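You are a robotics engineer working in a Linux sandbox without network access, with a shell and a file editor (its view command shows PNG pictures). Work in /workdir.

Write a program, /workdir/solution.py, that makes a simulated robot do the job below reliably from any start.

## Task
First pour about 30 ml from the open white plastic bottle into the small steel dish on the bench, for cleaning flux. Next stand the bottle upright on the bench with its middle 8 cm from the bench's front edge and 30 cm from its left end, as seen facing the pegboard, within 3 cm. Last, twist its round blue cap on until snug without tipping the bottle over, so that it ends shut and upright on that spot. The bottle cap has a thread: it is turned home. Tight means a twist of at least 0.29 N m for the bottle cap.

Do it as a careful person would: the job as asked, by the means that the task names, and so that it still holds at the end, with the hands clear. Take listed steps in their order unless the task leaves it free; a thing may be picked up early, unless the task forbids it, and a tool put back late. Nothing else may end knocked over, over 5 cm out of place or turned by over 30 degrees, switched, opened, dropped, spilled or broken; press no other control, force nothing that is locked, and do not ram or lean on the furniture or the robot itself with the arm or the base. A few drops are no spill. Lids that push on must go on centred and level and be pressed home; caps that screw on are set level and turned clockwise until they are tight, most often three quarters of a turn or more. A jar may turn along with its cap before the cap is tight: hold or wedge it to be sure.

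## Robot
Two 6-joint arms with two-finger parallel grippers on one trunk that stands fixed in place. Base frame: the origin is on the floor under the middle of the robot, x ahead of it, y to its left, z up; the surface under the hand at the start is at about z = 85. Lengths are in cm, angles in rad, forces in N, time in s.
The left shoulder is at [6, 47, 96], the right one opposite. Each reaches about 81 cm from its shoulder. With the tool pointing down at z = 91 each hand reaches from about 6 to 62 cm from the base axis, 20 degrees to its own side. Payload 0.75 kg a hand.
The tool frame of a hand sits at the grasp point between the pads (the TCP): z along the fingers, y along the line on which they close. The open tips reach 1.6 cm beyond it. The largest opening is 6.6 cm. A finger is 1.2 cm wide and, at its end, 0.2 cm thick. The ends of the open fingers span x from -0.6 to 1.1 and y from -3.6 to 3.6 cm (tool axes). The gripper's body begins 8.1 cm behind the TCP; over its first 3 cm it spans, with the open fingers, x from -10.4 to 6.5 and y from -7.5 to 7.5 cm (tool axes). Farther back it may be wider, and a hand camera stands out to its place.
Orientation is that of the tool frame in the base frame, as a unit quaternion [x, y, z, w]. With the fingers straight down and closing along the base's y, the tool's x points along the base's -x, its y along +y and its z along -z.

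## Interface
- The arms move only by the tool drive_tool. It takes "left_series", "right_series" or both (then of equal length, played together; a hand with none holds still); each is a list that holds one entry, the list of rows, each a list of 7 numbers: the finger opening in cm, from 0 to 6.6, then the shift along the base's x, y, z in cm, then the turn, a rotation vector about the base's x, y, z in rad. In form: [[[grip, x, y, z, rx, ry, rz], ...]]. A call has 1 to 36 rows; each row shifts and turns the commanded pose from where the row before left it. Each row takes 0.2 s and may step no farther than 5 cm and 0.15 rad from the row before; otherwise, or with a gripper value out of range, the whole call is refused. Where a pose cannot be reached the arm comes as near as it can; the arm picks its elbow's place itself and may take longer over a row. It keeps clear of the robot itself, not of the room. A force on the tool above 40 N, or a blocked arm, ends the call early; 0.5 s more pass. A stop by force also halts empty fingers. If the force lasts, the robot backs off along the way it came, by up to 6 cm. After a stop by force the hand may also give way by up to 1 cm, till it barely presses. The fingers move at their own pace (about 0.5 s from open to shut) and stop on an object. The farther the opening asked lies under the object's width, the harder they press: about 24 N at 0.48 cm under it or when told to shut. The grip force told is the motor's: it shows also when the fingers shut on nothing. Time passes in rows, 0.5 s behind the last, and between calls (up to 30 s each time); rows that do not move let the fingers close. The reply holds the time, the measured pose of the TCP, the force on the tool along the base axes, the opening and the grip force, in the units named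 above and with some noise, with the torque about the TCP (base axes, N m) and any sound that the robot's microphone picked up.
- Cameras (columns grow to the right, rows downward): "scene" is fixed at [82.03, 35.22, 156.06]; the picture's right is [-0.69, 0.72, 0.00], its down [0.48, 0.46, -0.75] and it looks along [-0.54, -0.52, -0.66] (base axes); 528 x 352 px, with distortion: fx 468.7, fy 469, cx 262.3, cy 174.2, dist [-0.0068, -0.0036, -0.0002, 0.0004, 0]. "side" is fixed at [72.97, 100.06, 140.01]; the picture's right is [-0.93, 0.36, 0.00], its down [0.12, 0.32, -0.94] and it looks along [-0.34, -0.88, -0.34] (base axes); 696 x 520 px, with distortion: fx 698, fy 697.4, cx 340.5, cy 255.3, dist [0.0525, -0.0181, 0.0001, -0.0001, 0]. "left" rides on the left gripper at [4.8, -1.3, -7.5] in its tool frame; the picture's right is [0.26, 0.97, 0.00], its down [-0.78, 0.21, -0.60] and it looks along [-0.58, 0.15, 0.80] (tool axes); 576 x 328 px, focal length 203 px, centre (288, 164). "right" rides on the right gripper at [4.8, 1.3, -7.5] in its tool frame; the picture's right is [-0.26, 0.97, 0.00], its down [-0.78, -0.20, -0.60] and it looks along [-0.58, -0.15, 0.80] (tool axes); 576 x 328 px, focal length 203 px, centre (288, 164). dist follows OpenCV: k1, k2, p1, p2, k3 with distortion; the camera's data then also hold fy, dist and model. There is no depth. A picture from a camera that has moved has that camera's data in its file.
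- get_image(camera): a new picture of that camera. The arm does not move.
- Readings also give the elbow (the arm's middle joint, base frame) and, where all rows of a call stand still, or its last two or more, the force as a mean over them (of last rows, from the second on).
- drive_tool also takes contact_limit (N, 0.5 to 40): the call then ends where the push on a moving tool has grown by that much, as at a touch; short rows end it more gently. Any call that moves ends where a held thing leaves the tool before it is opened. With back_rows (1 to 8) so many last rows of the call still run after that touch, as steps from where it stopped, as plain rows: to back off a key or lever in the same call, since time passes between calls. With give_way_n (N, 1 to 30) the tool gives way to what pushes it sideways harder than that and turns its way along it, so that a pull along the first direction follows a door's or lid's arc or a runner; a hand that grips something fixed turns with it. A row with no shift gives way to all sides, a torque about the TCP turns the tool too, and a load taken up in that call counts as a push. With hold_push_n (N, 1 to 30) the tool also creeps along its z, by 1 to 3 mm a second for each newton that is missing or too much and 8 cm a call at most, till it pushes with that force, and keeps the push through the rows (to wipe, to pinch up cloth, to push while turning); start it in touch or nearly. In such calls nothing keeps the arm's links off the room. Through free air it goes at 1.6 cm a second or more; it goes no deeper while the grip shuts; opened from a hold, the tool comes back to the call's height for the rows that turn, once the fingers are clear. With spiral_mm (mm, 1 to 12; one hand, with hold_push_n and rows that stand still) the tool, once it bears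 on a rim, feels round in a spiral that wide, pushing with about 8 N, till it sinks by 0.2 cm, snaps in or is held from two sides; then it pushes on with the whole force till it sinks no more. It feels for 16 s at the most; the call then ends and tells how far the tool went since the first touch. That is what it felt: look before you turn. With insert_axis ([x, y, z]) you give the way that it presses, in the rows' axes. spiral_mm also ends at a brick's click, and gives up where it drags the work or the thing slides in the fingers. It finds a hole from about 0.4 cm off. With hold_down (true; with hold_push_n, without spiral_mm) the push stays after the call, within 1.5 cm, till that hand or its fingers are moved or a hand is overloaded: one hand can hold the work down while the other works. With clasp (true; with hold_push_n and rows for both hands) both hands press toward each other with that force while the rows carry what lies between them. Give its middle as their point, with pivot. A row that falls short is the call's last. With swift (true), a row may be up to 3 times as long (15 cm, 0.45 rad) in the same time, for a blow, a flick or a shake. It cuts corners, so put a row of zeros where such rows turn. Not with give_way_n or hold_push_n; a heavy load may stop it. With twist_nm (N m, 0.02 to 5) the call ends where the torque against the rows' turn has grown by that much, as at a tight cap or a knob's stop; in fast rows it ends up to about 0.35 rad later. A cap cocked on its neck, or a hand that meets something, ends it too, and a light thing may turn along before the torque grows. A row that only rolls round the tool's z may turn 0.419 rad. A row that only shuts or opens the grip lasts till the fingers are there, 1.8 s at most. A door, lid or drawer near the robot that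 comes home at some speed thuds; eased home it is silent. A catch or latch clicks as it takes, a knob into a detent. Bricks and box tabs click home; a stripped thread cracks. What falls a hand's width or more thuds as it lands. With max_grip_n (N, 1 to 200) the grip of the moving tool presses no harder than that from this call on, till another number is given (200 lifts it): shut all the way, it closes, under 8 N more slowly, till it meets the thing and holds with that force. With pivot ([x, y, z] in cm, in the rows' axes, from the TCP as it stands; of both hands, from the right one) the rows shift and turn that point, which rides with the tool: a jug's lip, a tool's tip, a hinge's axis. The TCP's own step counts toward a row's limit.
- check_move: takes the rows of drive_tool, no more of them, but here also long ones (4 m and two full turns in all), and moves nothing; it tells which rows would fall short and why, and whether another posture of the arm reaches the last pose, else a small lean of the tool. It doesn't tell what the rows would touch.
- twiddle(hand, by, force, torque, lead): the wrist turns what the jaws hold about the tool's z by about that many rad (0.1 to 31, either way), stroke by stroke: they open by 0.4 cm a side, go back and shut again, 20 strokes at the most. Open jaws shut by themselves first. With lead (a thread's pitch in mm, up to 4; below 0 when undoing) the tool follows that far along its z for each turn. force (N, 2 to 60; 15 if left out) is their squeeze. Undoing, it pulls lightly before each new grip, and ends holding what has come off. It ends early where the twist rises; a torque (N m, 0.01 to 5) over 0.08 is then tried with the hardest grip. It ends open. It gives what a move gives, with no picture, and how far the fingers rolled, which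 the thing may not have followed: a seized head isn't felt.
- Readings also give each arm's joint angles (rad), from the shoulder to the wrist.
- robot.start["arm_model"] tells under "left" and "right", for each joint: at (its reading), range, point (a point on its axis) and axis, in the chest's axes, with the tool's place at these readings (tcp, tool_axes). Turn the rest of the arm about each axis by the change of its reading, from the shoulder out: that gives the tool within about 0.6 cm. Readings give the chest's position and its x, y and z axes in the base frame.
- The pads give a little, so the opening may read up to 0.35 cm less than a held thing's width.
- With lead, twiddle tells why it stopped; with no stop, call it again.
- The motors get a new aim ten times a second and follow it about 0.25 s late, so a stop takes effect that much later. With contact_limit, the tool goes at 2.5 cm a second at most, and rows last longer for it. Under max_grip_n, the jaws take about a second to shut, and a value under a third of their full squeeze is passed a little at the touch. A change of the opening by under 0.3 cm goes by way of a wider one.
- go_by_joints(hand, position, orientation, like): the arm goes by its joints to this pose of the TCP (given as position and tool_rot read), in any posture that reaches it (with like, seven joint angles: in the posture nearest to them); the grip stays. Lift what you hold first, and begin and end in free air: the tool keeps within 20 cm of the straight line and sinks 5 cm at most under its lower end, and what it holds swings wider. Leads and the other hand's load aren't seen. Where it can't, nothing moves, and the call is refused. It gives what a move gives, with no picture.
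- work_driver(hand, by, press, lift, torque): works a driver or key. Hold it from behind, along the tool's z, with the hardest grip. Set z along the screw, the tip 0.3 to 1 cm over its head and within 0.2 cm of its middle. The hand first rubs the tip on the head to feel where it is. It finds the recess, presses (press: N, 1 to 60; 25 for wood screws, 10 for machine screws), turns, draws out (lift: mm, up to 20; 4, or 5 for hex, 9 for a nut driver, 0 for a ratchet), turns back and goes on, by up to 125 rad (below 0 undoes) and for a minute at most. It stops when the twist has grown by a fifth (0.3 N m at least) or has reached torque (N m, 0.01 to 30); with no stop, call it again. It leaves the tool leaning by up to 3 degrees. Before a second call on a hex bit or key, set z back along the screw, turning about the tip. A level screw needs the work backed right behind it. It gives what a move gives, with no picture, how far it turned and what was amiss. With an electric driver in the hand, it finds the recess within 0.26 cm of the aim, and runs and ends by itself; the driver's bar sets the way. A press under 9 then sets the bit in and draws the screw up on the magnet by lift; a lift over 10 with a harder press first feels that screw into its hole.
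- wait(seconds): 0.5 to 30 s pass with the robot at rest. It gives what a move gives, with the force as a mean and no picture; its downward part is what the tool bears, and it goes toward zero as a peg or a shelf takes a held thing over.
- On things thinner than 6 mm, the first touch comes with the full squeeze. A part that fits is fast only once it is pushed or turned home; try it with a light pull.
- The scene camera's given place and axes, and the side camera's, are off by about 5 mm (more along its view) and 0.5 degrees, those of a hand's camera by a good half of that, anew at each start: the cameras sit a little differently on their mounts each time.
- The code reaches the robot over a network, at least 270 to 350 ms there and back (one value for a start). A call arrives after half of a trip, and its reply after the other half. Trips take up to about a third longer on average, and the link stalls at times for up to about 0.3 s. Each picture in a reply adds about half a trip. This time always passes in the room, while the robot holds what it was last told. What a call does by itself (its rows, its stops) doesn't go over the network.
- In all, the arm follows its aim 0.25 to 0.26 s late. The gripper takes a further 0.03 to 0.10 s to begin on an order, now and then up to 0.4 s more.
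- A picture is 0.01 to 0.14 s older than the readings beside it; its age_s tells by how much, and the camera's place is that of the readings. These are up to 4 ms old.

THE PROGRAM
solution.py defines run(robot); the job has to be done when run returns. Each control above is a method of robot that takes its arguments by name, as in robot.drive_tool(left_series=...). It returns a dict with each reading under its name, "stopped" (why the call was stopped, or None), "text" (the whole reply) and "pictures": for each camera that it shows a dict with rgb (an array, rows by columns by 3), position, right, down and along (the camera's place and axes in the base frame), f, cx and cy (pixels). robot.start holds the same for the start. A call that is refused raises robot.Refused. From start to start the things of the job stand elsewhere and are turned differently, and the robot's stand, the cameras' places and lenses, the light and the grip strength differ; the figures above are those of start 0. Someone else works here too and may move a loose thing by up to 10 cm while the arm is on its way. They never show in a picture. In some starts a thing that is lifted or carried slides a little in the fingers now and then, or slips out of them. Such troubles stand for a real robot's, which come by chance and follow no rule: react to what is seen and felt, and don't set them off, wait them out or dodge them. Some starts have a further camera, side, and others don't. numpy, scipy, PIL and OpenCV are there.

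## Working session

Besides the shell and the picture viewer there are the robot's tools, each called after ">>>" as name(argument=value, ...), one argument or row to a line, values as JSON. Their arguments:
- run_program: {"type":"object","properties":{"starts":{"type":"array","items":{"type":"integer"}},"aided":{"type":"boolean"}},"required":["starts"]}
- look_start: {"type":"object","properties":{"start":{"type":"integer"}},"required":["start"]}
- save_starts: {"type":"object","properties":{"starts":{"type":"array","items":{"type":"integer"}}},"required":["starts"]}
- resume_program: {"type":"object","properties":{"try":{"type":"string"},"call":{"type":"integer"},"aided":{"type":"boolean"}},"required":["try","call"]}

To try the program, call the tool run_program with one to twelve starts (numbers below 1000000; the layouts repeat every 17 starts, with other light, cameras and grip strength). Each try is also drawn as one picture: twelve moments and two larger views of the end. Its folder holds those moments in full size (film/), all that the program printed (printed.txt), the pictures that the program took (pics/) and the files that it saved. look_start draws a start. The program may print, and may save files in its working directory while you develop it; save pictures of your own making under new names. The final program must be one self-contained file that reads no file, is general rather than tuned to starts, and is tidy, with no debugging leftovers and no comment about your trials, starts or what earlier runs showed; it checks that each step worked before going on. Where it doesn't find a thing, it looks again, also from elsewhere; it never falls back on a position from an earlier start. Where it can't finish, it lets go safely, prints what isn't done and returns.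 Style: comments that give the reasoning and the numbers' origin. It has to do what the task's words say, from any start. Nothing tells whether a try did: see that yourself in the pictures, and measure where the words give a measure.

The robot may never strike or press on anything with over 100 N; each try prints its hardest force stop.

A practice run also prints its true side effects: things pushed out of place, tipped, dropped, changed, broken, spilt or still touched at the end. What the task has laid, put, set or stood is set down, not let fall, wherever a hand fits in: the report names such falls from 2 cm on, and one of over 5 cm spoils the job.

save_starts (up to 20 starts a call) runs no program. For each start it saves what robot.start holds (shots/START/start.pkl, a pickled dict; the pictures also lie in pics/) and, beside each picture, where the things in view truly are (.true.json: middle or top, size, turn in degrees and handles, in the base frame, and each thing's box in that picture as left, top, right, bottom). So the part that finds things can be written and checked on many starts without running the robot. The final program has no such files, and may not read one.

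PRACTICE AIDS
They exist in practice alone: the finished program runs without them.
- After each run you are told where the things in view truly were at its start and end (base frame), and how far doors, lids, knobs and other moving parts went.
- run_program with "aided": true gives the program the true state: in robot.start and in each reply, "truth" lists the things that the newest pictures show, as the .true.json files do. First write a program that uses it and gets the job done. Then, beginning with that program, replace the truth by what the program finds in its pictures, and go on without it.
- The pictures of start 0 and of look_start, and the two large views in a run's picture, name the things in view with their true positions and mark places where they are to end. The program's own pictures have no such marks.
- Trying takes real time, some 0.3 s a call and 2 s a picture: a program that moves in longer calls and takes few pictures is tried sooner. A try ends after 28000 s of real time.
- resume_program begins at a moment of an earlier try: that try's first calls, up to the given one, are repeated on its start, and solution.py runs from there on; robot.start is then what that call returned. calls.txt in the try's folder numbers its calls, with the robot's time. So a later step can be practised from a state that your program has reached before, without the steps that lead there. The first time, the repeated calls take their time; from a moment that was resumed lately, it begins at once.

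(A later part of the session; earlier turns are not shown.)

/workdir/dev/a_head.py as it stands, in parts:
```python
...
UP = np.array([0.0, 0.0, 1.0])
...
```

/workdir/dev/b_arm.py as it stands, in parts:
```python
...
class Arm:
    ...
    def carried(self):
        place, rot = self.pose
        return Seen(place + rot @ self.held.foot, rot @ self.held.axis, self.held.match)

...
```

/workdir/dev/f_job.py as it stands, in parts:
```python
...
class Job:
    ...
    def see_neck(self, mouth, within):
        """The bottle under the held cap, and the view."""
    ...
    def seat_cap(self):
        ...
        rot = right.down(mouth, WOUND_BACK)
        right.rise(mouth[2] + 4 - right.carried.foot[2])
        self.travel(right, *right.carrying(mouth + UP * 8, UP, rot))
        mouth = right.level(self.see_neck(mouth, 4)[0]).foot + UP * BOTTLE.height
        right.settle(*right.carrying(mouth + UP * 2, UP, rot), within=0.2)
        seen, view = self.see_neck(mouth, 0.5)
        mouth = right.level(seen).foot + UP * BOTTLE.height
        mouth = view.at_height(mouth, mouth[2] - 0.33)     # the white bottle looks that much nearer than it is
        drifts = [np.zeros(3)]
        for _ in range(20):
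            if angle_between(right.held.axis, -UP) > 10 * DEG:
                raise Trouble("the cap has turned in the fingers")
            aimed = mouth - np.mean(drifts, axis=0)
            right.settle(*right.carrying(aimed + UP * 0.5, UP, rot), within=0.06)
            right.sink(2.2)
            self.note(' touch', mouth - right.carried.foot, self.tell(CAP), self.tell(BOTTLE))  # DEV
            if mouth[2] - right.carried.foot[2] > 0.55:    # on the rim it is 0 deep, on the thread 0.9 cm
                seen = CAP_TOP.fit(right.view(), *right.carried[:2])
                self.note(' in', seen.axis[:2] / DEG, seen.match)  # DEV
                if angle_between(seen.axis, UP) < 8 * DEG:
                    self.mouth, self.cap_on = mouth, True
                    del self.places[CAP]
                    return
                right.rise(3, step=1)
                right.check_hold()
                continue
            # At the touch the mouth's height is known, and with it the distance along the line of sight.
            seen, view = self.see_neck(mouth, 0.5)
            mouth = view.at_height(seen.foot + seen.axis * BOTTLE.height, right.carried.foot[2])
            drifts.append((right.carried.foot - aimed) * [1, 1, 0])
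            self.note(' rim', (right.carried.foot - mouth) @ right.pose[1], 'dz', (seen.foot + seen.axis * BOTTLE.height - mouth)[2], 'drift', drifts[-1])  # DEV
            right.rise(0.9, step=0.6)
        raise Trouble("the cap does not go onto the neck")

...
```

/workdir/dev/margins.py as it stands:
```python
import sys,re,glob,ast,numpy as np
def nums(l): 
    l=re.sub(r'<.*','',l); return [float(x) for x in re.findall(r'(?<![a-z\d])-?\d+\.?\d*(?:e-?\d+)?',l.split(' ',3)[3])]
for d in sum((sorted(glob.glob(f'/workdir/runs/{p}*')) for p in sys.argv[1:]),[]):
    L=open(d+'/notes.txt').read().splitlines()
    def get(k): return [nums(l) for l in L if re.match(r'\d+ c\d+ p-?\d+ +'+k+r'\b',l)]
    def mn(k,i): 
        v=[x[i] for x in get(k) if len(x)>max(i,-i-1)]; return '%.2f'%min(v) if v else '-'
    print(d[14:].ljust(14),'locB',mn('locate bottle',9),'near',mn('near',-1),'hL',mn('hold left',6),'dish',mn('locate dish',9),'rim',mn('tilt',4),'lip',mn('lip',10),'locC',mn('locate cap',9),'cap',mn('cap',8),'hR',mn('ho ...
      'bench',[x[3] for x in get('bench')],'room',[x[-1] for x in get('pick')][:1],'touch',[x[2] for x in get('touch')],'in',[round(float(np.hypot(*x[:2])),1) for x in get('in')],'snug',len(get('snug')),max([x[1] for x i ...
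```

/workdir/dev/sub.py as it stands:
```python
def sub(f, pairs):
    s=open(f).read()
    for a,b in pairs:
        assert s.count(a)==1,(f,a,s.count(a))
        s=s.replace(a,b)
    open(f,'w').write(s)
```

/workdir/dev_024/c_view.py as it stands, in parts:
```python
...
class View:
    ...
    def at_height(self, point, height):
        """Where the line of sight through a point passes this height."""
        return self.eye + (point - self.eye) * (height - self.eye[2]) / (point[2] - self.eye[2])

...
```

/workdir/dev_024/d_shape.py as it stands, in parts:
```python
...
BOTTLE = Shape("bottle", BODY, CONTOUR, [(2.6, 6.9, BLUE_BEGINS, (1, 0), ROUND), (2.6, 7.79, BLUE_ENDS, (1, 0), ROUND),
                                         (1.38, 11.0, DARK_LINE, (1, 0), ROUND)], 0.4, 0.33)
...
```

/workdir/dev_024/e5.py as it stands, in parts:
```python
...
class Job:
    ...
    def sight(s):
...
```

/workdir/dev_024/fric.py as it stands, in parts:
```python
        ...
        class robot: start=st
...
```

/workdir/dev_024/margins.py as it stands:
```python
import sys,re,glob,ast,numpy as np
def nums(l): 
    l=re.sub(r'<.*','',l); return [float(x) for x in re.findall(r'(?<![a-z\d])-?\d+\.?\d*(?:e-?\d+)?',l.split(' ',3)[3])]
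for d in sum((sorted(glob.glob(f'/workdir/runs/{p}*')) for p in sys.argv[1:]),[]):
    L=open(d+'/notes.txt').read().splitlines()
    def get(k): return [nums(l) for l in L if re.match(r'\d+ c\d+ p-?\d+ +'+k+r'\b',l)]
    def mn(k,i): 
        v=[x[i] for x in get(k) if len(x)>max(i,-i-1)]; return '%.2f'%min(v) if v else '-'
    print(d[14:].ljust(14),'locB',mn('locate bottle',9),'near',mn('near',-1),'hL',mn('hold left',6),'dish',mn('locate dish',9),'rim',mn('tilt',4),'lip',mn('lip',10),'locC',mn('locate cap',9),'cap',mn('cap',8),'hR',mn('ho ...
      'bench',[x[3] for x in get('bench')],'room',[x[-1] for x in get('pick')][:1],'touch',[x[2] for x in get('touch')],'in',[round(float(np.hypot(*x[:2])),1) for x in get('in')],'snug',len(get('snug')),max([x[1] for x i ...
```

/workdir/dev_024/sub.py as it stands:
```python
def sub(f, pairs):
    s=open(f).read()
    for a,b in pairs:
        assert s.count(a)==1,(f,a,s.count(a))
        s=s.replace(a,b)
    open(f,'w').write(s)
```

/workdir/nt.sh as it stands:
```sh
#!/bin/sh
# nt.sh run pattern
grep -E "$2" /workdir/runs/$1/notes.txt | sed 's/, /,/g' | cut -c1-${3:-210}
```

```bash
cd /workdir && python3 dev/margins.py 025 | cut -c1-280; for r in runs/025_*; do echo -n "$(basename $r) "; grep -E " (tilt|poured) " $r/notes.txt | awk '{ if ($4=="tilt") printf "%s:%.0f ", $5, $8; else printf "=> %s", $5 } END {print ""}'; done | cut -c1-220; for r in 216 218; do grep -B5 TROUBLE runs/025_start$r/notes.txt | cut -c1-170; done
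```

```text
025_start204   locB 0.62 near 0.51 hL 0.48 dish 0.73 rim 0.66 lip 0.40 locC 0.92 cap 0.76 hR 0.73 neck 0.58 bench [-0.07] room [2.54] touch [-0.02, -0.03, -0.27, 0.33, 1.0] in [2.3] snug 12 0.4 shut [1.11] ml [34]
025_start205   locB 0.60 near 0.51 hL 0.50 dish 0.69 rim 0.60 lip 0.44 locC 0.95 cap 0.72 hR 0.69 neck 0.59 bench [0.28] room [1.53] touch [0.01, -0.06, 0.58] in [1.0] snug 12 0.44 shut [1.35] ml [32]
025_start207   locB 0.58 near 0.51 hL 0.48 dish 0.72 rim 0.62 lip 0.46 locC 0.95 cap 0.79 hR 0.74 neck 0.59 bench [0.02] room [1.28] touch [-0.04, 0.97] in [1.0] snug 5 0.45 shut [1.37] ml [38]
025_start210   locB 0.64 near 0.49 hL 0.49 dish 0.69 rim 0.66 lip 0.48 locC 0.93 cap 0.82 hR 0.76 neck 0.61 bench [0.42] room [11.22] touch [-0.05, -0.12, 1.08] in [0.8] snug 6 0.49 shut [1.38] ml [26]
025_start212   locB 0.55 near 0.53 hL 0.47 dish 0.75 rim 0.67 lip 0.34 locC 0.93 cap 0.80 hR 0.74 neck 0.68 bench [0.36] room [0.52] touch [0.96] in [0.7] snug 6 0.48 shut [1.36] ml [32]
025_start213   locB 0.56 near 0.51 hL 0.50 dish 0.74 rim 0.65 lip 0.44 locC 0.94 cap 0.77 hR 0.74 neck 0.68 bench [0.13] room [16.96] touch [0.97] in [1.5] snug 4 0.46 shut [1.31] ml [34]
025_start215   locB 0.61 near 0.53 hL 0.50 dish 0.72 rim 0.62 lip 0.38 locC 0.95 cap 0.78 hR 0.69 neck 0.53 bench [0.08] room [1.69] touch [-0.08, 0.0, 0.02, 0.64] in [1.0] snug 6 0.45 shut [1.38] ml [32]
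025_start216   locB 0.64 near 0.55 hL 0.50 dish 0.73 rim 0.67 lip 0.36 locC 0.93 cap 0.79 hR 0.67 neck 0.49 bench [-0.01] room [2.56] touch [0.47, 0.29, -0.64, -0.09, 0.9] in [0.3] snug 5 0.48 shut [1.34] ml [26]
025_start217   locB 0.58 near 0.51 hL 0.48 dish 0.68 rim 0.72 lip 0.23 locC 0.94 cap 0.71 hR 0.65 neck 0.48 bench [0.2] room [16.6] touch [-0.07, -0.03, 0.85] in [2.7] snug 5 0.48 shut [1.18] ml [30]
025_start218   locB 0.60 near 0.52 hL 0.48 dish 0.73 rim 0.63 lip 0.41 locC 0.90 cap 0.75 hR 0.72 neck 0.52 bench [-0.15] room [1.76] touch [-0.02, 0.98] in [1.2] snug 6 0.47 shut [1.5] ml [34]
025_start219   locB 0.58 near 0.52 hL 0.50 dish 0.65 rim 0.57 lip 0.41 locC 0.94 cap 0.72 hR 0.71 neck 0.64 bench [-0.51] room [2.49] touch [1.14] in [1.7] snug 3 0.44 shut [1.42] ml [32]
025_start220   locB 0.59 near 0.52 hL 0.49 dish 0.73 rim 0.65 lip 0.29 locC 0.95 cap 0.78 hR 0.64 neck 0.48 bench [-0.17] room [2.0] touch [-0.13, -0.39, 0.38, -0.01, 0.11, 0.16, -0.19, 0.42, 0.6] in [1.6] snug 4 0.44 shut [0.88] ml [30]
025_start204 71.0:0 72.4:0 73.8:0 75.2:0 76.6:1 78.0:1 79.4:0 80.8:0 82.2:1 83.6:9 85.0:21 85.68:28 => 34.12
025_start205 71.0:0 72.4:0 73.8:-1 75.2:0 76.6:-1 78.0:1 79.4:20 80.15:21 80.82:25 => 32.23
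025_start207 71.0:-2 72.4:-2 73.8:-2 75.2:-2 76.6:-3 78.0:-2 79.4:-2 80.8:1 82.2:11 83.6:18 84.56:28 => 37.66
025_start210 71.0:1 72.4:0 73.8:-1 75.2:1 76.6:0 78.0:1 79.4:1 80.8:6 82.2:18 83.16:23 83.67:31 => 26.43
025_start212 71.0:0 72.4:0 73.8:-1 75.2:0 76.6:-1 78.0:-1 79.4:-1 80.8:0 82.2:-1 83.6:4 85.0:14 86.27:21 86.94:28 => 32.23
025_start213 71.0:-1 72.4:-1 73.8:-2 75.2:-1 76.6:-2 78.0:-2 79.4:-1 80.8:-2 82.2:6 83.6:23 84.13:28 => 34.12
025_start215 71.0:0 72.4:0 73.8:0 75.2:0 76.6:0 78.0:-1 79.4:-1 80.8:-1 82.2:-4 83.6:15 84.79:17 85.83:23 86.34:26 => 32.36
025_start216 71.0:-1 72.4:-4 73.8:-4 75.2:-3 76.6:-4 78.0:-4 79.4:-4 80.8:-4 82.2:4 83.6:15 84.79:19 85.6:25 => 26.32
025_start217 71.0:-2 72.4:-3 73.8:-3 75.2:-2 76.6:-4 78.0:-3 79.4:-3 80.8:-3 82.2:-3 83.6:-3 85.0:-1 86.4:14 87.6:22 88.21:27 => 29.95
025_start218 71.0:-1 72.4:-2 73.8:-2 75.2:-1 76.6:-2 78.0:-2 79.4:-2 80.8:-3 82.2:-4 83.6:5 85.0:13 86.33:19 87.21:26 => 33.52
025_start219 71.0:0 72.4:0 73.8:0 75.2:0 76.6:-1 78.0:-1 79.4:8 80.8:16 81.92:21 82.59:24 => 32.23
025_start220 71.0:-1 72.4:0 73.8:0 75.2:0 76.6:0 78.0:0 79.4:-1 80.8:-1 82.2:-1 83.6:10 85.0:19 85.82:24 => 30.2
53 c15 p7  near [39.33, -6.9, 92.06] [[43.34, -8.85, 84.98], [0.6, -0.03], 0.68] <b [42.9, -9.6, 91.4] t0 y-93>
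56 c17 p8  near [43.33, -8.81, 91.11] [[43.42, -9.0, 84.95], [0.33, -0.0], 0.6] <b [42.9, -9.6, 91.4] t0 y-93>
59 c19 p9   hold left [5.41, -0.08, 2.99] [-0.89, 0.01, -0.46] 0.55 slid 0.1 <b [43.0, -9.5, 91.4] t0 y-93>
61 c21 p10   hold left [5.24, -0.06, 3.09] [-0.88, 0.01, -0.48] 0.53 slid 0.2 <b [43.0, -9.4, 91.8] t1 y-93>
63 c23 p11   hold left [6.95, 0.0, 3.86] [-0.88, 0.01, -0.47] 0.59 slid 1.88 <b [43.2, -9.4, 91.4] t0 y-98>
63 c23 p11 TROUBLE the bottle slides in the left hand <b [43.2, -9.4, 91.4] t0 y-98> <c [30.0, -15.0, 85.8] t0 y-90> <d [31.8, 4.2, 86.6] t0 y174>
52 c14 p6    settle left [-0.09, -0.03, 0.02] [-0.08, 0.23, -0.08]
52 c15 p7  near [37.11, 10.36, 92.29] [[41.36, 8.58, 85.23], [0.0, -0.04], 0.67] <b [40.4, 8.2, 91.4] t0 y-100>
56 c17 p8  near [41.24, 8.6, 91.3] [[41.37, 8.41, 85.19], [0.32, 0.1], 0.6] <b [40.4, 8.2, 91.4] t0 y-100>
59 c19 p9   hold left [5.46, -0.02, 2.96] [-0.89, 0.01, -0.46] 0.55 slid 0.14 <b [40.5, 8.2, 91.4] t0 y-100>
61 c21 p10   hold left [6.33, 0.03, 4.05] [-0.89, -0.01, -0.46] 0.58 slid 1.4 <b [41.0, 8.1, 91.4] t0 y-98>
61 c21 p10 TROUBLE the bottle slides in the left hand <b [41.0, 8.1, 91.4] t0 y-98> <c [30.0, -10.0, 85.8] t0 y-90> <d [37.6, 23.3, 86.6] t0 y-161>
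```

```bash
cd /workdir && ./nt.sh 025_start220 " (touch|rim|in) " 150 | cut -d' ' -f4- | head -50; cat dev/lv.py
```

```text
 touch [-0.02,-0.03,-0.13] <c [30.3,-0.6,98.8] t2 y-17> <b [30.3,-0.7,91.5] t0 y-81>
 rim [-0.06,-0.07,-0.0] dz 0.29 drift [-0.12,0.05,0.0]
 touch [-0.07,-0.05,-0.39] <c [30.5,-0.6,99.2] t2 y-18> <b [30.3,-0.7,91.6] t0 y-81>
 rim [-0.08,-0.01,-0.0] dz -0.07 drift [0.05,0.05,0.0]
 touch [0.0,0.08,0.38] <c [30.5,-0.6,98.8] t3 y-18> <b [30.3,-0.7,91.6] t0 y-81>
 rim [0.1,0.1,0.01] dz 0.31 drift [-0.08,-0.05,-0.0]
 touch [-0.08,0.03,-0.01] <c [30.5,-0.6,98.8] t3 y-18> <b [30.3,-0.6,91.6] t1 y-81>
 rim [0.04,0.09,0.0] dz 0.31 drift [0.05,-0.02,-0.0]
 touch [0.06,0.16,0.11] <c [30.3,-0.7,98.7] t3 y-18> <b [30.3,-0.7,91.5] t1 y-81>
 rim [-0.06,0.09,0.0] dz 0.35 drift [-0.1,-0.16,-0.0]
 touch [-0.1,-0.01,0.16] <c [30.4,-0.6,98.6] t3 y-18> <b [30.3,-0.7,91.6] t1 y-81>
 rim [0.18,0.07,0.0] dz 0.58 drift [0.05,0.01,-0.0]
 touch [-0.09,0.08,-0.19] <c [30.3,-0.7,98.7] t3 y-18> <b [30.3,-0.7,91.6] t1 y-81>
 rim [0.01,0.07,0.0] dz 0.44 drift [0.1,-0.09,0.0]
 touch [-0.08,-0.05,0.42] <c [30.4,-0.6,98.3] t3 y-18> <b [30.3,-0.7,91.6] t0 y-81>
 rim [0.29,0.01,0.01] dz 0.85 drift [0.04,0.02,-0.0]
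 touch [0.1,-0.2,0.6] <c [30.0,-0.5,97.7] t2 y-18> <b [30.2,-0.7,91.5] t2 y-81>
 in [-0.67,-1.41] 0.72
  ! drive_tool stopped in row 21 (right hand): the torque grew by the amount asked; the commanded pose is now the measured one {}
import sys; sys.path.insert(0,'/workdir/dev')
from data import *
g=load('a_head','c_view','d_shape','d2_bench'); globals().update(g)
rows=[]
for run in sys.argv[2:]:
    fs=sorted(glob.glob(f'runs/{run}/p*_right_pour.pkl')); n=int(sys.argv[1])
    v,d,T=view_of(fs[0]); D=np.array(d['r']['right_position'])+[0,15,0]
    dish=DISH_NEAR.find(v,np.array(T['steel dish']['centre']) if 'steel dish' in T else D,13); d0=dish
    ims=[]
    for k,f in enumerate(fs):
        v,d,T=view_of(f)
        dish=DISH_RIM.pull(v,dish.foot,dish.axis,shift=0.1,lean=0.1*DEG,reach=0.3)
        lv=level_in(v,dish); print(run,k,np.round(dish.foot-d0.foot,2),np.round((dish.axis-d0.axis)[:2]/DEG,1),'%.2f'%dish.match,'lv %.2f'%lv,'fixed %.2f'%level_in(v,d0),T.get('alcohol bottle',{}).get('tilt'))
        if k==0 or k>=len(fs)-n:
            im=overlay(d['pic'],v,[(DISH_RIM,dish)],scale=290,pad=12); im=cv2.copyMakeBorder(im,0,230-im.shape[0]if im.shape[0]<230 else 0,0,292-im.shape[1],0)[:230]
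            w=np.clip(far_wall(v,dish)[::-1],0,255).astype(np.uint8); w=cv2.cvtColor(cv2.resize(w,(292,174),interpolation=cv2.INTER_NEAREST),cv2.COLOR_GRAY2BGR)
            y=int(174-lv/2.6*174); cv2.line(w,(0,y),(25,y),(0,0,255),1); cv2.line(w,(267,y),(292,y),(0,0,255),1)
            ims.append(np.vstack([im,w]))
    rows.append(np.hstack(ims))
cv2.imwrite('/tmp/a.png',np.vstack(rows))
```

```bash
cd /workdir && python3 - <<'E'
import sys,re; sys.path.insert(0,'dev')
from sub import sub
sub('dev/f_job.py',[
('''        drifts = [np.zeros(3)]
''','''        drifts, heights = [np.zeros(3)], [mouth[2]]
'''),
('''            # At the touch the mouth's height is known, and with it the distance along the line of sight.
            seen, view = self.see_neck(mouth, 0.5)
            mouth = view.at_height(seen.foot + seen.axis * BOTTLE.height, right.carried.foot[2])
''','''            # The touches tell the mouth's height, and with it the distance along the line of sight.
            # The higher ones count, as the cap may also stick half way in.
            heights.append(right.carried.foot[2])
            seen, view = self.see_neck(mouth, 0.5)
            mouth = view.at_height(seen.foot + seen.axis * BOTTLE.height, np.percentile(heights, 70))
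'''),
])
E
for r in 207 210 216 218 220 212; do grep -E " poured " runs/025_start$r/notes.txt; grep -n "wait" runs/025_start$r/calls.txt | cut -c1-100; done; sed -n 20,45p runs/025_start207/calls.txt | cut -c1-100
cat > solution.py <<'E'
import numpy as np
from scipy.spatial.transform import Rotation as R
def run(robot):
    s=robot.start
    robot.drive_tool(right_series=[[[6.6,-0.5,-2,1.5,0,0,0]]*10])
    robot.drive_tool(left_series=[[[0,0,0,1,0,0,0]]*7])
    p=np.radians(12); az=0.0; ahead=np.array([np.cos(az),np.sin(az),0]); UP=np.array([0,0,1.])
    z=ahead*np.cos(p)-UP*np.sin(p); x=-ahead*np.sin(p)-UP*np.cos(p); M=np.column_stack([x,np.cross(z,x),z])
    r=robot.go_by_joints(hand='left',position=[38,-8,102],orientation=R.from_matrix(M).as_quat().tolist())
    q=r['left_joint angles'][-1]; sg=-np.sign(q)
    zz=R.from_quat(r['left_tool_rot']).as_matrix()[:,2]
    r=robot.drive_tool(left_series=[[[0,0,0,0,*(zz*sg*0.1)]]*30])
    r=robot.wait(seconds=25); print(r['left_position'],r['left_opening'],r['left_joint angles'],R.from_quat(r['left_tool_rot']).as_matrix()[:,0])
E
```

```text
152 c96 p43  poured 37.66
95:95 151.8 s wait
159 c99 p43  poured 26.43
98:98 158.6 s wait
194 c121 p53  poured 26.32
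120:120 193.6 s wait
201 c123 p54  poured 33.52
122:122 201.4 s wait
162 c105 p46  poured 30.2
104:104 161.5 s wait
156 c102 p47  poured 32.23
101:101 156.4 s wait
20 60.8 s drive_tool
21 61.0 s get_image
22 62.5 s drive_tool
23 62.8 s get_image
24 64.3 s drive_tool
25 64.6 s get_image
26 66.0 s drive_tool
27 66.3 s get_image
28 68.9 s drive_tool
29 70.7 s drive_tool
30 72.3 s drive_tool
31 73.9 s drive_tool
32 75.6 s drive_tool
33 77.2 s drive_tool
34 78.8 s drive_tool
35 80.4 s drive_tool
36 80.7 s get_image
37 88.4 s drive_tool
38 89.4 s drive_tool
39 89.7 s get_image
40 96.2 s drive_tool
41 103.1 s drive_tool
42 104.1 s drive_tool
43 104.4 s get_image
44 104.9 s get_image
45 107.4 s drive_tool
```

>>> resume_program(
  try="025_start207",
  call=27,
)

```text
start 207: the program ran to its end; ended at 103 s after 5 calls; force stops 0; side effects: alcohol tipped; alcohol is still touched; picture: runs/026_start207/film.png
truly, at the start (base frame, cm): alcohol bottle middle [37.6, 8.4, 91.4], turned 119.0 degrees; steel dish middle [28.8, 20.5, 86.6], turned 87.0 degrees; bench left end top [41.0, 5.0, 85.0], turned -90.0 degrees; bottle cap middle [30.0, -15.0, 85.8], turned -90.0 degrees; flux brush middle [49.2, 11.1, 86.0], turned -86.0 degrees; spare memory chip middle [50.2, -11.5, 85.8], turned -95.0 degrees; windowed chip middle [50.3, -17.2, 85.9], turned -92.0 degrees; chip tray middle [52.2, -15.0, 85.4], turned -90.0 degrees; spare memory chip middle [54.2, -11.5, 85.8], turned -86.0 degrees; windowed chip middle [54.1, -17.2, 85.9], turned -87.0 degrees; tester socket lever middle [53.5, -26.1, 90.1], turned to 0.0 degrees (shut 0.0, open 85.0); cartridge middle [60.9, 4.8, 86.0], turned -93.0 degrees; cartridge middle [60.9, -2.7, 86.0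], turned -85.0 degrees; block battery middle [60.1, -21.4, 85.8], turned -6.0 degrees; test key middle [54.2, -32.0, 87.8], slid to -0.0 (shut 0.0, open 0.2); memory chip tester middle [56.7, -29.0, 87.2], turned -90.0 degrees
truly, at the end (base frame, cm): alcohol bottle middle [37.8, -7.9, 100.8], turned -159.0 degrees; steel dish middle [28.8, 20.5, 86.6], turned 87.0 degrees; bench left end top [41.0, 5.0, 85.0], turned -90.0 degrees; bottle cap middle [30.0, -15.0, 85.8], turned -90.0 degrees; spare memory chip middle [50.2, -11.5, 85.8], turned -95.0 degrees; windowed chip middle [50.3, -17.2, 85.9], turned -92.0 degrees; chip tray middle [52.2, -15.0, 85.4], turned -90.0 degrees; spare memory chip middle [54.2, -11.5, 85.8], turned -86.0 degrees; windowed chip middle [54.1, -17.2, 85.9], turned -87.0 degrees; flux brush middle [49.2, 11.1, 86.0], turned -86.0 degrees; tester socket lever middle [53.5, -26.1, 90.1], turned to 0.0 degrees (shut 0.0, open 85.0); cartridge middle [60.9, -2.7, 86.0], turned -85.0 degrees; block battery middle [60.1, -21.4, 85.8], turned -6.0 degrees; cartridge middle [60.9, 4.8, 86.0], turned -93.0 degrees; memory chip tester middle [56.7, -29.0, 87.2], turned -90.0 degrees; test key middle [54.2, -32.0, 87.8], slid to -0.0 (shut 0.0, open 0.2)
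truly, parts that move: tester socket lever turns from 0 (shut) to 85 (open) degrees: 0 at the start, 0 to 0 on the way, 0 at the end; test key slides from 0 (shut) to 2 (open) mm: -0 at the start, -0 to -0 on the way, -0 at the end; eraser drawer slides from 0 (shut) to 85 (open) mm: 0 at the start, 0 to 0 on the way, 0 at the end; eraser start key slides from 0 (shut) to 2 (open) mm: -0 at the start, -0 to -0 on the way, -0 at the end
[38.0, -8.11, 100.62] 4.95 [1.347, 0.916, 0.0, 0.792, -1.353, 1.353, 3.056] [-0.01067987 -0.98550017 -0.16933797]
```

>>> resume_program(
  try="025_start207",
  call=96,
)

```text
start 207: the program ran to its end; ended at 190 s after 5 calls; force stops 0; side effects: alcohol tipped; alcohol is still touched; picture: runs/027_start207/film.png
truly, at the start (base frame, cm): alcohol bottle middle [37.6, 8.4, 91.4], turned 119.0 degrees; steel dish middle [28.8, 20.5, 86.6], turned 87.0 degrees; bench left end top [41.0, 5.0, 85.0], turned -90.0 degrees; bottle cap middle [30.0, -15.0, 85.8], turned -90.0 degrees; flux brush middle [49.2, 11.1, 86.0], turned -86.0 degrees; spare memory chip middle [50.2, -11.5, 85.8], turned -95.0 degrees; windowed chip middle [50.3, -17.2, 85.9], turned -92.0 degrees; chip tray middle [52.2, -15.0, 85.4], turned -90.0 degrees; spare memory chip middle [54.2, -11.5, 85.8], turned -86.0 degrees; windowed chip middle [54.1, -17.2, 85.9], turned -87.0 degrees; tester socket lever middle [53.5, -26.1, 90.1], turned to 0.0 degrees (shut 0.0, open 85.0); cartridge middle [60.9, 4.8, 86.0], turned -93.0 degrees; cartridge middle [60.9, -2.7, 86.0], turned -85.0 degrees; block battery middle [60.1, -21.4, 85.8], turned -6.0 degrees; test key middle [54.2, -32.0, 87.8], slid to -0.0 (shut 0.0, open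 0.2); memory chip tester middle [56.7, -29.0, 87.2], turned -90.0 degrees
truly, at the end (base frame, cm): alcohol bottle middle [37.8, -8.1, 100.8], turned -159.0 degrees; steel dish middle [28.8, 20.5, 86.6], turned 87.0 degrees; bench left end top [41.0, 5.0, 85.0], turned -90.0 degrees; bottle cap middle [30.0, -15.0, 85.8], turned -90.0 degrees; spare memory chip middle [50.2, -11.5, 85.8], turned -95.0 degrees; windowed chip middle [50.3, -17.2, 85.9], turned -92.0 degrees; chip tray middle [52.2, -15.0, 85.4], turned -90.0 degrees; spare memory chip middle [54.2, -11.5, 85.8], turned -86.0 degrees; windowed chip middle [54.1, -17.2, 85.9], turned -87.0 degrees; flux brush middle [49.2, 11.1, 86.0], turned -86.0 degrees; tester socket lever middle [53.5, -26.1, 90.1], turned to 0.0 degrees (shut 0.0, open 85.0); cartridge middle [60.9, -2.7, 86.0], turned -85.0 degrees; block battery middle [60.1, -21.4, 85.8], turned -6.0 degrees; cartridge middle [60.9, 4.8, 86.0], turned -93.0 degrees; memory chip tester middle [56.7, -29.0, 87.2], turned -90.0 degrees; test key middle [54.2, -32.0, 87.8], slid to -0.0 (shut 0.0, open 0.2)
truly, parts that move: tester socket lever turns from 0 (shut) to 85 (open) degrees: 0 at the start, 0 to 0 on the way, 0 at the end; test key slides from 0 (shut) to 2 (open) mm: -0 at the start, -0 to -0 on the way, -0 at the end; eraser start key slides from 0 (shut) to 2 (open) mm: -0 at the start, -0 to -0 on the way, -0 at the end
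[38.01, -8.11, 100.66] 4.96 [1.349, 0.915, 0.0, 0.799, -1.361, 1.351, 3.056] [-0.01489587 -0.98413588 -0.17678997]
```

```bash
cd /workdir && sed -i 's/sg=-np.sign(q)/sg=np.sign(q); print(r["left_joint angles"])/' solution.py
```

```text
(no output)
```

>>> resume_program(
  try="025_start207",
  call=27,
)

```text
start 207: the program ran to its end; ended at 106 s after 5 calls; force stops 0; side effects: alcohol tipped; spilled 120 ml or g; alcohol is still touched; something was spilt; picture: runs/028_start207/film.png
truly, at the start (base frame, cm): alcohol bottle middle [37.6, 8.4, 91.4], turned 119.0 degrees; steel dish middle [28.8, 20.5, 86.6], turned 87.0 degrees; bench left end top [41.0, 5.0, 85.0], turned -90.0 degrees; bottle cap middle [30.0, -15.0, 85.8], turned -90.0 degrees; flux brush middle [49.2, 11.1, 86.0], turned -86.0 degrees; spare memory chip middle [50.2, -11.5, 85.8], turned -95.0 degrees; windowed chip middle [50.3, -17.2, 85.9], turned -92.0 degrees; chip tray middle [52.2, -15.0, 85.4], turned -90.0 degrees; spare memory chip middle [54.2, -11.5, 85.8], turned -86.0 degrees; windowed chip middle [54.1, -17.2, 85.9], turned -87.0 degrees; tester socket lever middle [53.5, -26.1, 90.1], turned to 0.0 degrees (shut 0.0, open 85.0); cartridge middle [60.9, 4.8, 86.0], turned -93.0 degrees; cartridge middle [60.9, -2.7, 86.0], turned -85.0 degrees; block battery middle [60.1, -21.4, 85.8], turned -6.0 degrees; test key middle [54.2, -32.0, 87.8], slid to -0.0 (shut 0.0, open 0.2); memory chip tester middle [56.7, -29.0, 87.2], turned -90.0 degrees
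truly, at the end (base frame, cm): alcohol bottle middle [37.6, -8.2, 100.2], turned -130.0 degrees; steel dish middle [28.8, 20.5, 86.6], turned 87.0 degrees; bench left end top [41.0, 5.0, 85.0], turned -90.0 degrees; bottle cap middle [30.0, -15.0, 85.8], turned -90.0 degrees; spare memory chip middle [50.2, -11.5, 85.8], turned -95.0 degrees; windowed chip middle [50.3, -17.2, 85.9], turned -92.0 degrees; chip tray middle [52.2, -15.0, 85.4], turned -90.0 degrees; spare memory chip middle [54.2, -11.5, 85.8], turned -86.0 degrees; windowed chip middle [54.1, -17.2, 85.9], turned -87.0 degrees; flux brush middle [49.2, 11.1, 86.0], turned -86.0 degrees; tester socket lever middle [53.5, -26.1, 90.1], turned to 0.0 degrees (shut 0.0, open 85.0); cartridge middle [60.9, -2.7, 86.0], turned -85.0 degrees; block battery middle [60.1, -21.4, 85.8], turned -6.0 degrees; cartridge middle [60.9, 4.8, 86.0], turned -93.0 degrees; memory chip tester middle [56.7, -29.0, 87.2], turned -90.0 degrees; test key middle [54.2, -32.0, 87.8], slid to -0.0 (shut 0.0, open 0.2)
truly, parts that move: tester socket lever turns from 0 (shut) to 85 (open) degrees: 0 at the start, 0 to 0 on the way, 0 at the end; test key slides from 0 (shut) to 2 (open) mm: -0 at the start, -0 to -0 on the way, -0 at the end; eraser start key slides from 0 (shut) to 2 (open) mm: -0 at the start, -0 to -0 on the way, -0 at the end; eraser drawer slides from 0 (shut) to 85 (open) mm: 0 at the start, 0 to 0 on the way, 0 at the end
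[1.344, 0.874, 0.0, 0.881, -1.381, 1.312, 1.677]
[37.96, -8.02, 100.38] 4.93 [1.346, 0.881, 0.0, 0.853, -1.342, 1.316, -1.344] [0.25515644 0.12141031 0.95924696]
```

>>> resume_program(
  try="025_start207",
  call=96,
)

```text
start 207: the program ran to its end; ended at 193 s after 5 calls; force stops 0; side effects: alcohol tipped; spilled 96 ml or g; alcohol is still touched; something was spilt; picture: runs/029_start207/film.png
truly, at the start (base frame, cm): alcohol bottle middle [37.6, 8.4, 91.4], turned 119.0 degrees; steel dish middle [28.8, 20.5, 86.6], turned 87.0 degrees; bench left end top [41.0, 5.0, 85.0], turned -90.0 degrees; bottle cap middle [30.0, -15.0, 85.8], turned -90.0 degrees; flux brush middle [49.2, 11.1, 86.0], turned -86.0 degrees; spare memory chip middle [50.2, -11.5, 85.8], turned -95.0 degrees; windowed chip middle [50.3, -17.2, 85.9], turned -92.0 degrees; chip tray middle [52.2, -15.0, 85.4], turned -90.0 degrees; spare memory chip middle [54.2, -11.5, 85.8], turned -86.0 degrees; windowed chip middle [54.1, -17.2, 85.9], turned -87.0 degrees; tester socket lever middle [53.5, -26.1, 90.1], turned to 0.0 degrees (shut 0.0, open 85.0); cartridge middle [60.9, 4.8, 86.0], turned -93.0 degrees; cartridge middle [60.9, -2.7, 86.0], turned -85.0 degrees; block battery middle [60.1, -21.4, 85.8], turned -6.0 degrees; test key middle [54.2, -32.0, 87.8], slid to -0.0 (shut 0.0, open 0.2); memory chip tester middle [56.7, -29.0, 87.2], turned -90.0 degrees
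truly, at the end (base frame, cm): alcohol bottle middle [38.2, -8.0, 101.3], turned -125.0 degrees; steel dish middle [28.8, 20.5, 86.6], turned 87.0 degrees; bench left end top [41.0, 5.0, 85.0], turned -90.0 degrees; bottle cap middle [30.0, -15.0, 85.8], turned -90.0 degrees; spare memory chip middle [50.2, -11.5, 85.8], turned -95.0 degrees; windowed chip middle [50.3, -17.2, 85.9], turned -92.0 degrees; chip tray middle [52.2, -15.0, 85.4], turned -90.0 degrees; spare memory chip middle [54.2, -11.5, 85.8], turned -86.0 degrees; windowed chip middle [54.1, -17.2, 85.9], turned -87.0 degrees; flux brush middle [49.2, 11.1, 86.0], turned -86.0 degrees; tester socket lever middle [53.5, -26.1, 90.1], turned to 0.0 degrees (shut 0.0, open 85.0); cartridge middle [60.9, -2.7, 86.0], turned -85.0 degrees; block battery middle [60.1, -21.4, 85.8], turned -6.0 degrees; cartridge middle [60.9, 4.8, 86.0], turned -93.0 degrees; memory chip tester middle [56.7, -29.0, 87.2], turned -90.0 degrees; test key middle [54.2, -32.0, 87.8], slid to -0.0 (shut 0.0, open 0.2)
truly, parts that move: tester socket lever turns from 0 (shut) to 85 (open) degrees: 0 at the start, 0 to 0 on the way, 0 at the end; test key slides from 0 (shut) to 2 (open) mm: -0 at the start, -0 to -0 on the way, -0 at the end
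[1.344, 0.876, 0.0, 0.874, -1.377, 1.318, 1.677]
[37.92, -8.01, 100.65] 4.92 [1.346, 0.89, 0.0, 0.827, -1.333, 1.332, -1.358] [0.25692345 0.12720401 0.95802374]
```

>>> resume_program(
  try="025_start210",
  call=99,
)

```text
start 210: the program ran to its end; ended at 200 s after 5 calls; force stops 0; side effects: alcohol tipped; spilled 88 ml or g; alcohol is still touched; something was spilt; picture: runs/030_start210/film.png
truly, at the start (base frame, cm): alcohol bottle middle [43.1, -7.4, 91.4], turned 122.0 degrees; steel dish middle [27.5, 5.8, 86.6], turned -124.0 degrees; bench left end top [41.0, 5.0, 85.0], turned -90.0 degrees; bottle cap middle [30.0, -15.0, 85.8], turned -90.0 degrees; tester socket lever middle [53.5, -26.0, 90.1], turned to 0.0 degrees (shut 0.0, open 85.0); windowed chip middle [50.3, -17.2, 85.9], turned -92.0 degrees; test key middle [54.2, -32.0, 87.8], slid to -0.0 (shut 0.0, open 0.2); spare memory chip middle [50.2, -11.5, 85.8], turned -95.0 degrees; chip tray middle [52.2, -15.0, 85.4], turned -90.0 degrees; windowed chip middle [54.1, -17.2, 85.9], turned -87.0 degrees; memory chip tester middle [56.8, -29.0, 87.2], turned -90.0 degrees; spare memory chip middle [54.2, -11.5, 85.8], turned -86.0 degrees; block battery middle [62.0, -28.0, 88.8], turned -90.0 degrees; flux brush middle [53.0, 5.0, 86.0], turned -86.0 degrees; block battery middle [60.2, -21.4, 85.8], turned -6.0 degrees; eraser timer dial middle [67.4, -21.2, 88.4], turned to 0.0 degrees (shut 0.0, open 270.0)
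truly, at the end (base frame, cm): alcohol bottle middle [39.3, -6.4, 99.4], turned -123.0 degrees; steel dish middle [27.5, 5.8, 86.6], turned -124.0 degrees; bench left end top [41.0, 5.0, 85.0], turned -90.0 degrees; spare memory chip middle [50.2, -11.5, 85.8], turned -95.0 degrees; bottle cap middle [29.7, -15.1, 85.8], turned -90.0 degrees; windowed chip middle [50.3, -17.2, 85.9], turned -92.0 degrees; spare memory chip middle [54.2, -11.5, 85.8], turned -86.0 degrees; chip tray middle [52.2, -15.0, 85.4], turned -90.0 degrees; flux brush middle [53.0, 5.0, 86.0], turned -86.0 degrees; windowed chip middle [54.1, -17.2, 85.9], turned -87.0 degrees; cartridge middle [60.9, -2.7, 86.0], turned -85.0 degrees; tester socket lever middle [53.5, -26.0, 90.1], turned to 0.0 degrees (shut 0.0, open 85.0); cartridge middle [60.9, 4.8, 86.0], turned -93.0 degrees; block battery middle [60.2, -21.4, 85.8], turned -6.0 degrees; memory chip tester middle [56.8, -29.0, 87.2], turned -90.0 degrees; test key middle [54.2, -32.0, 87.8], slid to -0.0 (shut 0.0, open 0.2)
truly, parts that move: tester socket lever turns from 0 (shut) to 85 (open) degrees: 0 at the start, 0 to 0 on the way, 0 at the end; test key slides from 0 (shut) to 2 (open) mm: -0 at the start, -0 to -0 on the way, -0 at the end; eraser timer dial turns from 0 (shut) to 270 (open) degrees: 0 at the start, 0 to 0 on the way, 0 at the end; eraser start key slides from 0 (shut) to 2 (open) mm: -0 at the start, -0 to -0 on the way, -0 at the end; eraser drawer slides from 0 (shut) to 85 (open) mm: 0 at the start, 0 to 0 on the way, 0 at the end
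[1.344, 0.874, 0.0, 0.88, -1.377, 1.314, 1.682]
[37.93, -8.01, 100.55] 4.89 [1.346, 0.883, 0.0, 0.845, -1.339, 1.323, -1.353] [0.25597965 0.1220444  0.95894712]
```

>>> resume_program(
  try="025_start216",
  call=121,
)

```text
start 216: the program ran to its end; ended at 235 s after 5 calls; force stops 0; side effects: alcohol tipped; spilled 91 ml or g; alcohol is still touched; something was spilt; picture: runs/031_start216/film.png
truly, at the start (base frame, cm): alcohol bottle middle [42.9, -9.6, 91.4], turned -93.0 degrees; steel dish middle [31.8, 4.2, 86.6], turned 174.0 degrees; bench left end top [41.0, 5.0, 85.0], turned -90.0 degrees; bottle cap middle [30.0, -15.0, 85.8], turned -90.0 degrees; tester socket lever middle [53.5, -26.0, 90.1], turned to 0.0 degrees (shut 0.0, open 85.0); windowed chip middle [50.3, -17.2, 85.9], turned -92.0 degrees; test key middle [54.2, -32.0, 87.8], slid to -0.0 (shut 0.0, open 0.2); spare memory chip middle [50.2, -11.5, 85.8], turned -95.0 degrees; chip tray middle [52.2, -15.0, 85.4], turned -90.0 degrees; windowed chip middle [54.1, -17.2, 85.9], turned -87.0 degrees; memory chip tester middle [56.8, -29.0, 87.2], turned -90.0 degrees; flux brush middle [49.2, -0.1, 86.0], turned -86.0 degrees; spare memory chip middle [54.2, -11.5, 85.8], turned -86.0 degrees; block battery middle [62.0, -28.0, 88.8], turned -90.0 degrees; block battery middle [60.2, -21.4, 85.8], turned -6.0 degrees; eraser timer dial middle [67.4, -21.2, 88.4], turned to 0.0 degrees (shut 0.0, open 270.0)
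truly, at the end (base frame, cm): alcohol bottle middle [37.5, -8.5, 100.9], turned 79.0 degrees; steel dish middle [31.8, 4.2, 86.6], turned 174.0 degrees; bench left end top [41.0, 5.0, 85.0], turned -90.0 degrees; bottle cap middle [30.0, -15.0, 85.8], turned -90.0 degrees; spare memory chip middle [50.2, -11.5, 85.8], turned -95.0 degrees; flux brush middle [49.2, -0.1, 86.0], turned -86.0 degrees; windowed chip middle [50.3, -17.2, 85.9], turned -92.0 degrees; chip tray middle [52.2, -15.0, 85.4], turned -90.0 degrees; spare memory chip middle [54.2, -11.5, 85.8], turned -86.0 degrees; windowed chip middle [54.1, -17.2, 85.9], turned -87.0 degrees; tester socket lever middle [53.5, -26.0, 90.1], turned to 0.0 degrees (shut 0.0, open 85.0); cartridge middle [60.9, -2.7, 86.0], turned -85.0 degrees; block battery middle [60.2, -21.4, 85.8], turned -6.0 degrees; cartridge middle [60.9, 4.8, 86.0], turned -93.0 degrees; memory chip tester middle [56.8, -29.0, 87.2], turned -90.0 degrees; test key middle [54.2, -32.0, 87.8], slid to -0.0 (shut 0.0, open 0.2)
truly, parts that move: tester socket lever turns from 0 (shut) to 85 (open) degrees: 0 at the start, 0 to 0 on the way, 0 at the end; test key slides from 0 (shut) to 2 (open) mm: -0 at the start, -0 to -0 on the way, -0 at the end; eraser timer dial turns from 0 (shut) to 270 (open) degrees: 0 at the start, 0 to 0 on the way, 0 at the end; eraser start key slides from 0 (shut) to 2 (open) mm: -0 at the start, -0 to -0 on the way, -0 at the end; eraser drawer slides from 0 (shut) to 85 (open) mm: 0 at the start, 0 to 0 on the way, 0 at the end
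[1.346, 0.874, 0.0, 0.878, -1.375, 1.316, 1.681]
[37.9, -8.01, 100.57] 4.91 [1.346, 0.885, 0.0, 0.841, -1.335, 1.325, -1.356] [0.25863247 0.12082862 0.95838911]
```

>>> resume_program(
  try="025_start218",
  call=123,
)

```text
start 218: the program crashed; ended at 208 s after 3 calls; force stops 0; side effects: alcohol tipped; alcohol is still touched; picture: runs/032_start218/film.png
truly, at the start (base frame, cm): alcohol bottle middle [40.4, 8.2, 91.4], turned -100.0 degrees; steel dish middle [37.6, 23.3, 86.6], turned -161.0 degrees; bench left end top [41.0, 10.0, 85.0], turned -90.0 degrees; bottle cap middle [30.0, -10.0, 85.8], turned -90.0 degrees; flux brush middle [49.2, 19.0, 86.0], turned -86.0 degrees; spare memory chip middle [50.2, -6.5, 85.8], turned -95.0 degrees; windowed chip middle [50.3, -12.2, 85.9], turned -92.0 degrees; chip tray middle [52.2, -10.0, 85.4], turned -90.0 degrees; tester socket lever middle [53.5, -21.0, 90.1], turned to 0.0 degrees (shut 0.0, open 85.0); spare memory chip middle [54.2, -6.5, 85.8], turned -86.0 degrees; windowed chip middle [54.1, -12.2, 85.9], turned -87.0 degrees; test key middle [54.2, -27.0, 87.8], slid to -0.0 (shut 0.0, open 0.2); cartridge middle [60.9, 9.8, 86.0], turned -93.0 degrees; memory chip tester middle [56.8, -24.0, 87.2], turned -90.0 degrees; block battery middle [60.2, -16.4, 85.8], turned -6.0 degrees; cartridge middle [60.9, 2.3, 86.0], turned -85.0 degrees
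truly, at the end (base frame, cm): alcohol bottle middle [32.7, 27.2, 101.1], turned -124.0 degrees; steel dish middle [37.6, 23.3, 86.6], turned -160.0 degrees; bench left end top [41.0, 10.0, 85.0], turned -90.0 degrees; flux brush middle [49.2, 19.0, 86.0], turned -86.0 degrees; bottle cap middle [30.0, -10.0, 85.8], turned -90.0 degrees; spare memory chip middle [50.2, -6.5, 85.8], turned -95.0 degrees; windowed chip middle [50.3, -12.2, 85.9], turned -92.0 degrees; chip tray middle [52.2, -10.0, 85.4], turned -90.0 degrees; spare memory chip middle [54.2, -6.5, 85.8], turned -86.0 degrees; tester socket lever middle [53.5, -21.0, 90.1], turned to 0.0 degrees (shut 0.0, open 85.0); windowed chip middle [54.1, -12.2, 85.9], turned -87.0 degrees; cartridge middle [60.9, 9.8, 86.0], turned -93.0 degrees; test key middle [54.2, -27.0, 87.8], slid to -0.0 (shut 0.0, open 0.2); cartridge middle [60.9, 2.3, 86.0], turned -85.0 degrees; block battery middle [60.2, -16.4, 85.8], turned -6.0 degrees; memory chip tester middle [56.8, -24.0, 87.2], turned -90.0 degrees
truly, parts that move: tester socket lever turns from 0 (shut) to 85 (open) degrees: 0 at the start, 0 to 0 on the way, 0 at the end; test key slides from 0 (shut) to 2 (open) mm: -0 at the start, -0 to -0 on the way, -0 at the end; eraser drawer slides from 0 (shut) to 85 (open) mm: 0 at the start, 0 to 0 on the way, 0 at the end; eraser timer dial turns from 0 (shut) to 270 (open) degrees: 0 at the start, 0 to 0 on the way, 0 at the end
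Traceback (most recent call last):
  File "solution.py", line 9, in run
    r=robot.go_by_joints(hand='left',position=[38,-8,102],orientation=R.from_matrix(M).as_quat().tolist())
Refused: it found no way there; nothing moved
```

>>> resume_program(
  try="025_start220",
  call=105,
)

```text
start 220: the program ran to its end; ended at 203 s after 5 calls; force stops 0; side effects: alcohol tipped; spilled 93 ml or g; alcohol is still touched; something was spilt; picture: runs/033_start220/film.png
truly, at the start (base frame, cm): alcohol bottle middle [41.8, 9.1, 91.4], turned -78.0 degrees; steel dish middle [29.5, 22.1, 86.6], turned 128.0 degrees; bench left end top [41.0, 10.0, 85.0], turned -90.0 degrees; bottle cap middle [30.0, -10.0, 85.8], turned -90.0 degrees; flux brush middle [49.2, 16.4, 86.0], turned -86.0 degrees; spare memory chip middle [50.2, -6.5, 85.8], turned -95.0 degrees; windowed chip middle [50.3, -12.2, 85.9], turned -92.0 degrees; tester socket lever middle [53.5, -21.0, 90.1], turned to 0.0 degrees (shut 0.0, open 85.0); chip tray middle [52.2, -10.0, 85.4], turned -90.0 degrees; windowed chip middle [54.1, -12.2, 85.9], turned -87.0 degrees; spare memory chip middle [54.2, -6.5, 85.8], turned -86.0 degrees; cartridge middle [60.9, 9.8, 86.0], turned -93.0 degrees; test key middle [54.2, -27.0, 87.8], slid to -0.0 (shut 0.0, open 0.2); memory chip tester middle [56.8, -24.0, 87.2], turned -90.0 degrees; cartridge middle [60.9, 2.3, 86.0], turned -85.0 degrees; block battery middle [60.2, -16.4, 85.8], turned -6.0 degrees
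truly, at the end (base frame, cm): alcohol bottle middle [36.6, -8.9, 101.3], turned 66.0 degrees; steel dish middle [29.5, 22.1, 86.6], turned 129.0 degrees; bench left end top [41.0, 10.0, 85.0], turned -90.0 degrees; spare memory chip middle [50.2, -6.5, 85.8], turned -95.0 degrees; windowed chip middle [50.3, -12.2, 85.9], turned -92.0 degrees; chip tray middle [52.2, -10.0, 85.4], turned -90.0 degrees; spare memory chip middle [54.2, -6.5, 85.8], turned -86.0 degrees; windowed chip middle [54.1, -12.2, 85.9], turned -87.0 degrees; tester socket lever middle [53.5, -21.0, 90.1], turned to 0.0 degrees (shut 0.0, open 85.0); test key middle [54.2, -27.0, 87.8], slid to -0.0 (shut 0.0, open 0.2); block battery middle [60.2, -16.4, 85.8], turned -6.0 degrees; memory chip tester middle [56.8, -24.0, 87.2], turned -90.0 degrees; cartridge middle [60.9, 2.3, 86.0], turned -85.0 degrees; flux brush middle [49.2, 16.4, 86.0], turned -86.0 degrees; block battery middle [62.0, -23.0, 88.8], turned -90.0 degrees; eraser start key middle [68.2, -11.6, 90.9], slid to -0.0 (shut 0.0, open 0.2)
truly, parts that move: tester socket lever turns from 0 (shut) to 85 (open) degrees: 0 at the start, 0 to 0 on the way, 0 at the end; test key slides from 0 (shut) to 2 (open) mm: -0 at the start, -0 to -0 on the way, -0 at the end; eraser start key slides from 0 (shut) to 2 (open) mm: -0 at the start, -0 to -0 on the way, -0 at the end; eraser drawer slides from 0 (shut) to 85 (open) mm: 0 at the start, 0 to 0 on the way, 0 at the end
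[1.346, 0.876, 0.0, 0.876, -1.379, 1.318, 1.681]
[37.9, -8.01, 100.75] 4.77 [1.347, 0.888, 0.0, 0.829, -1.337, 1.332, -1.358] [0.25430683 0.12442897 0.95908575]
```

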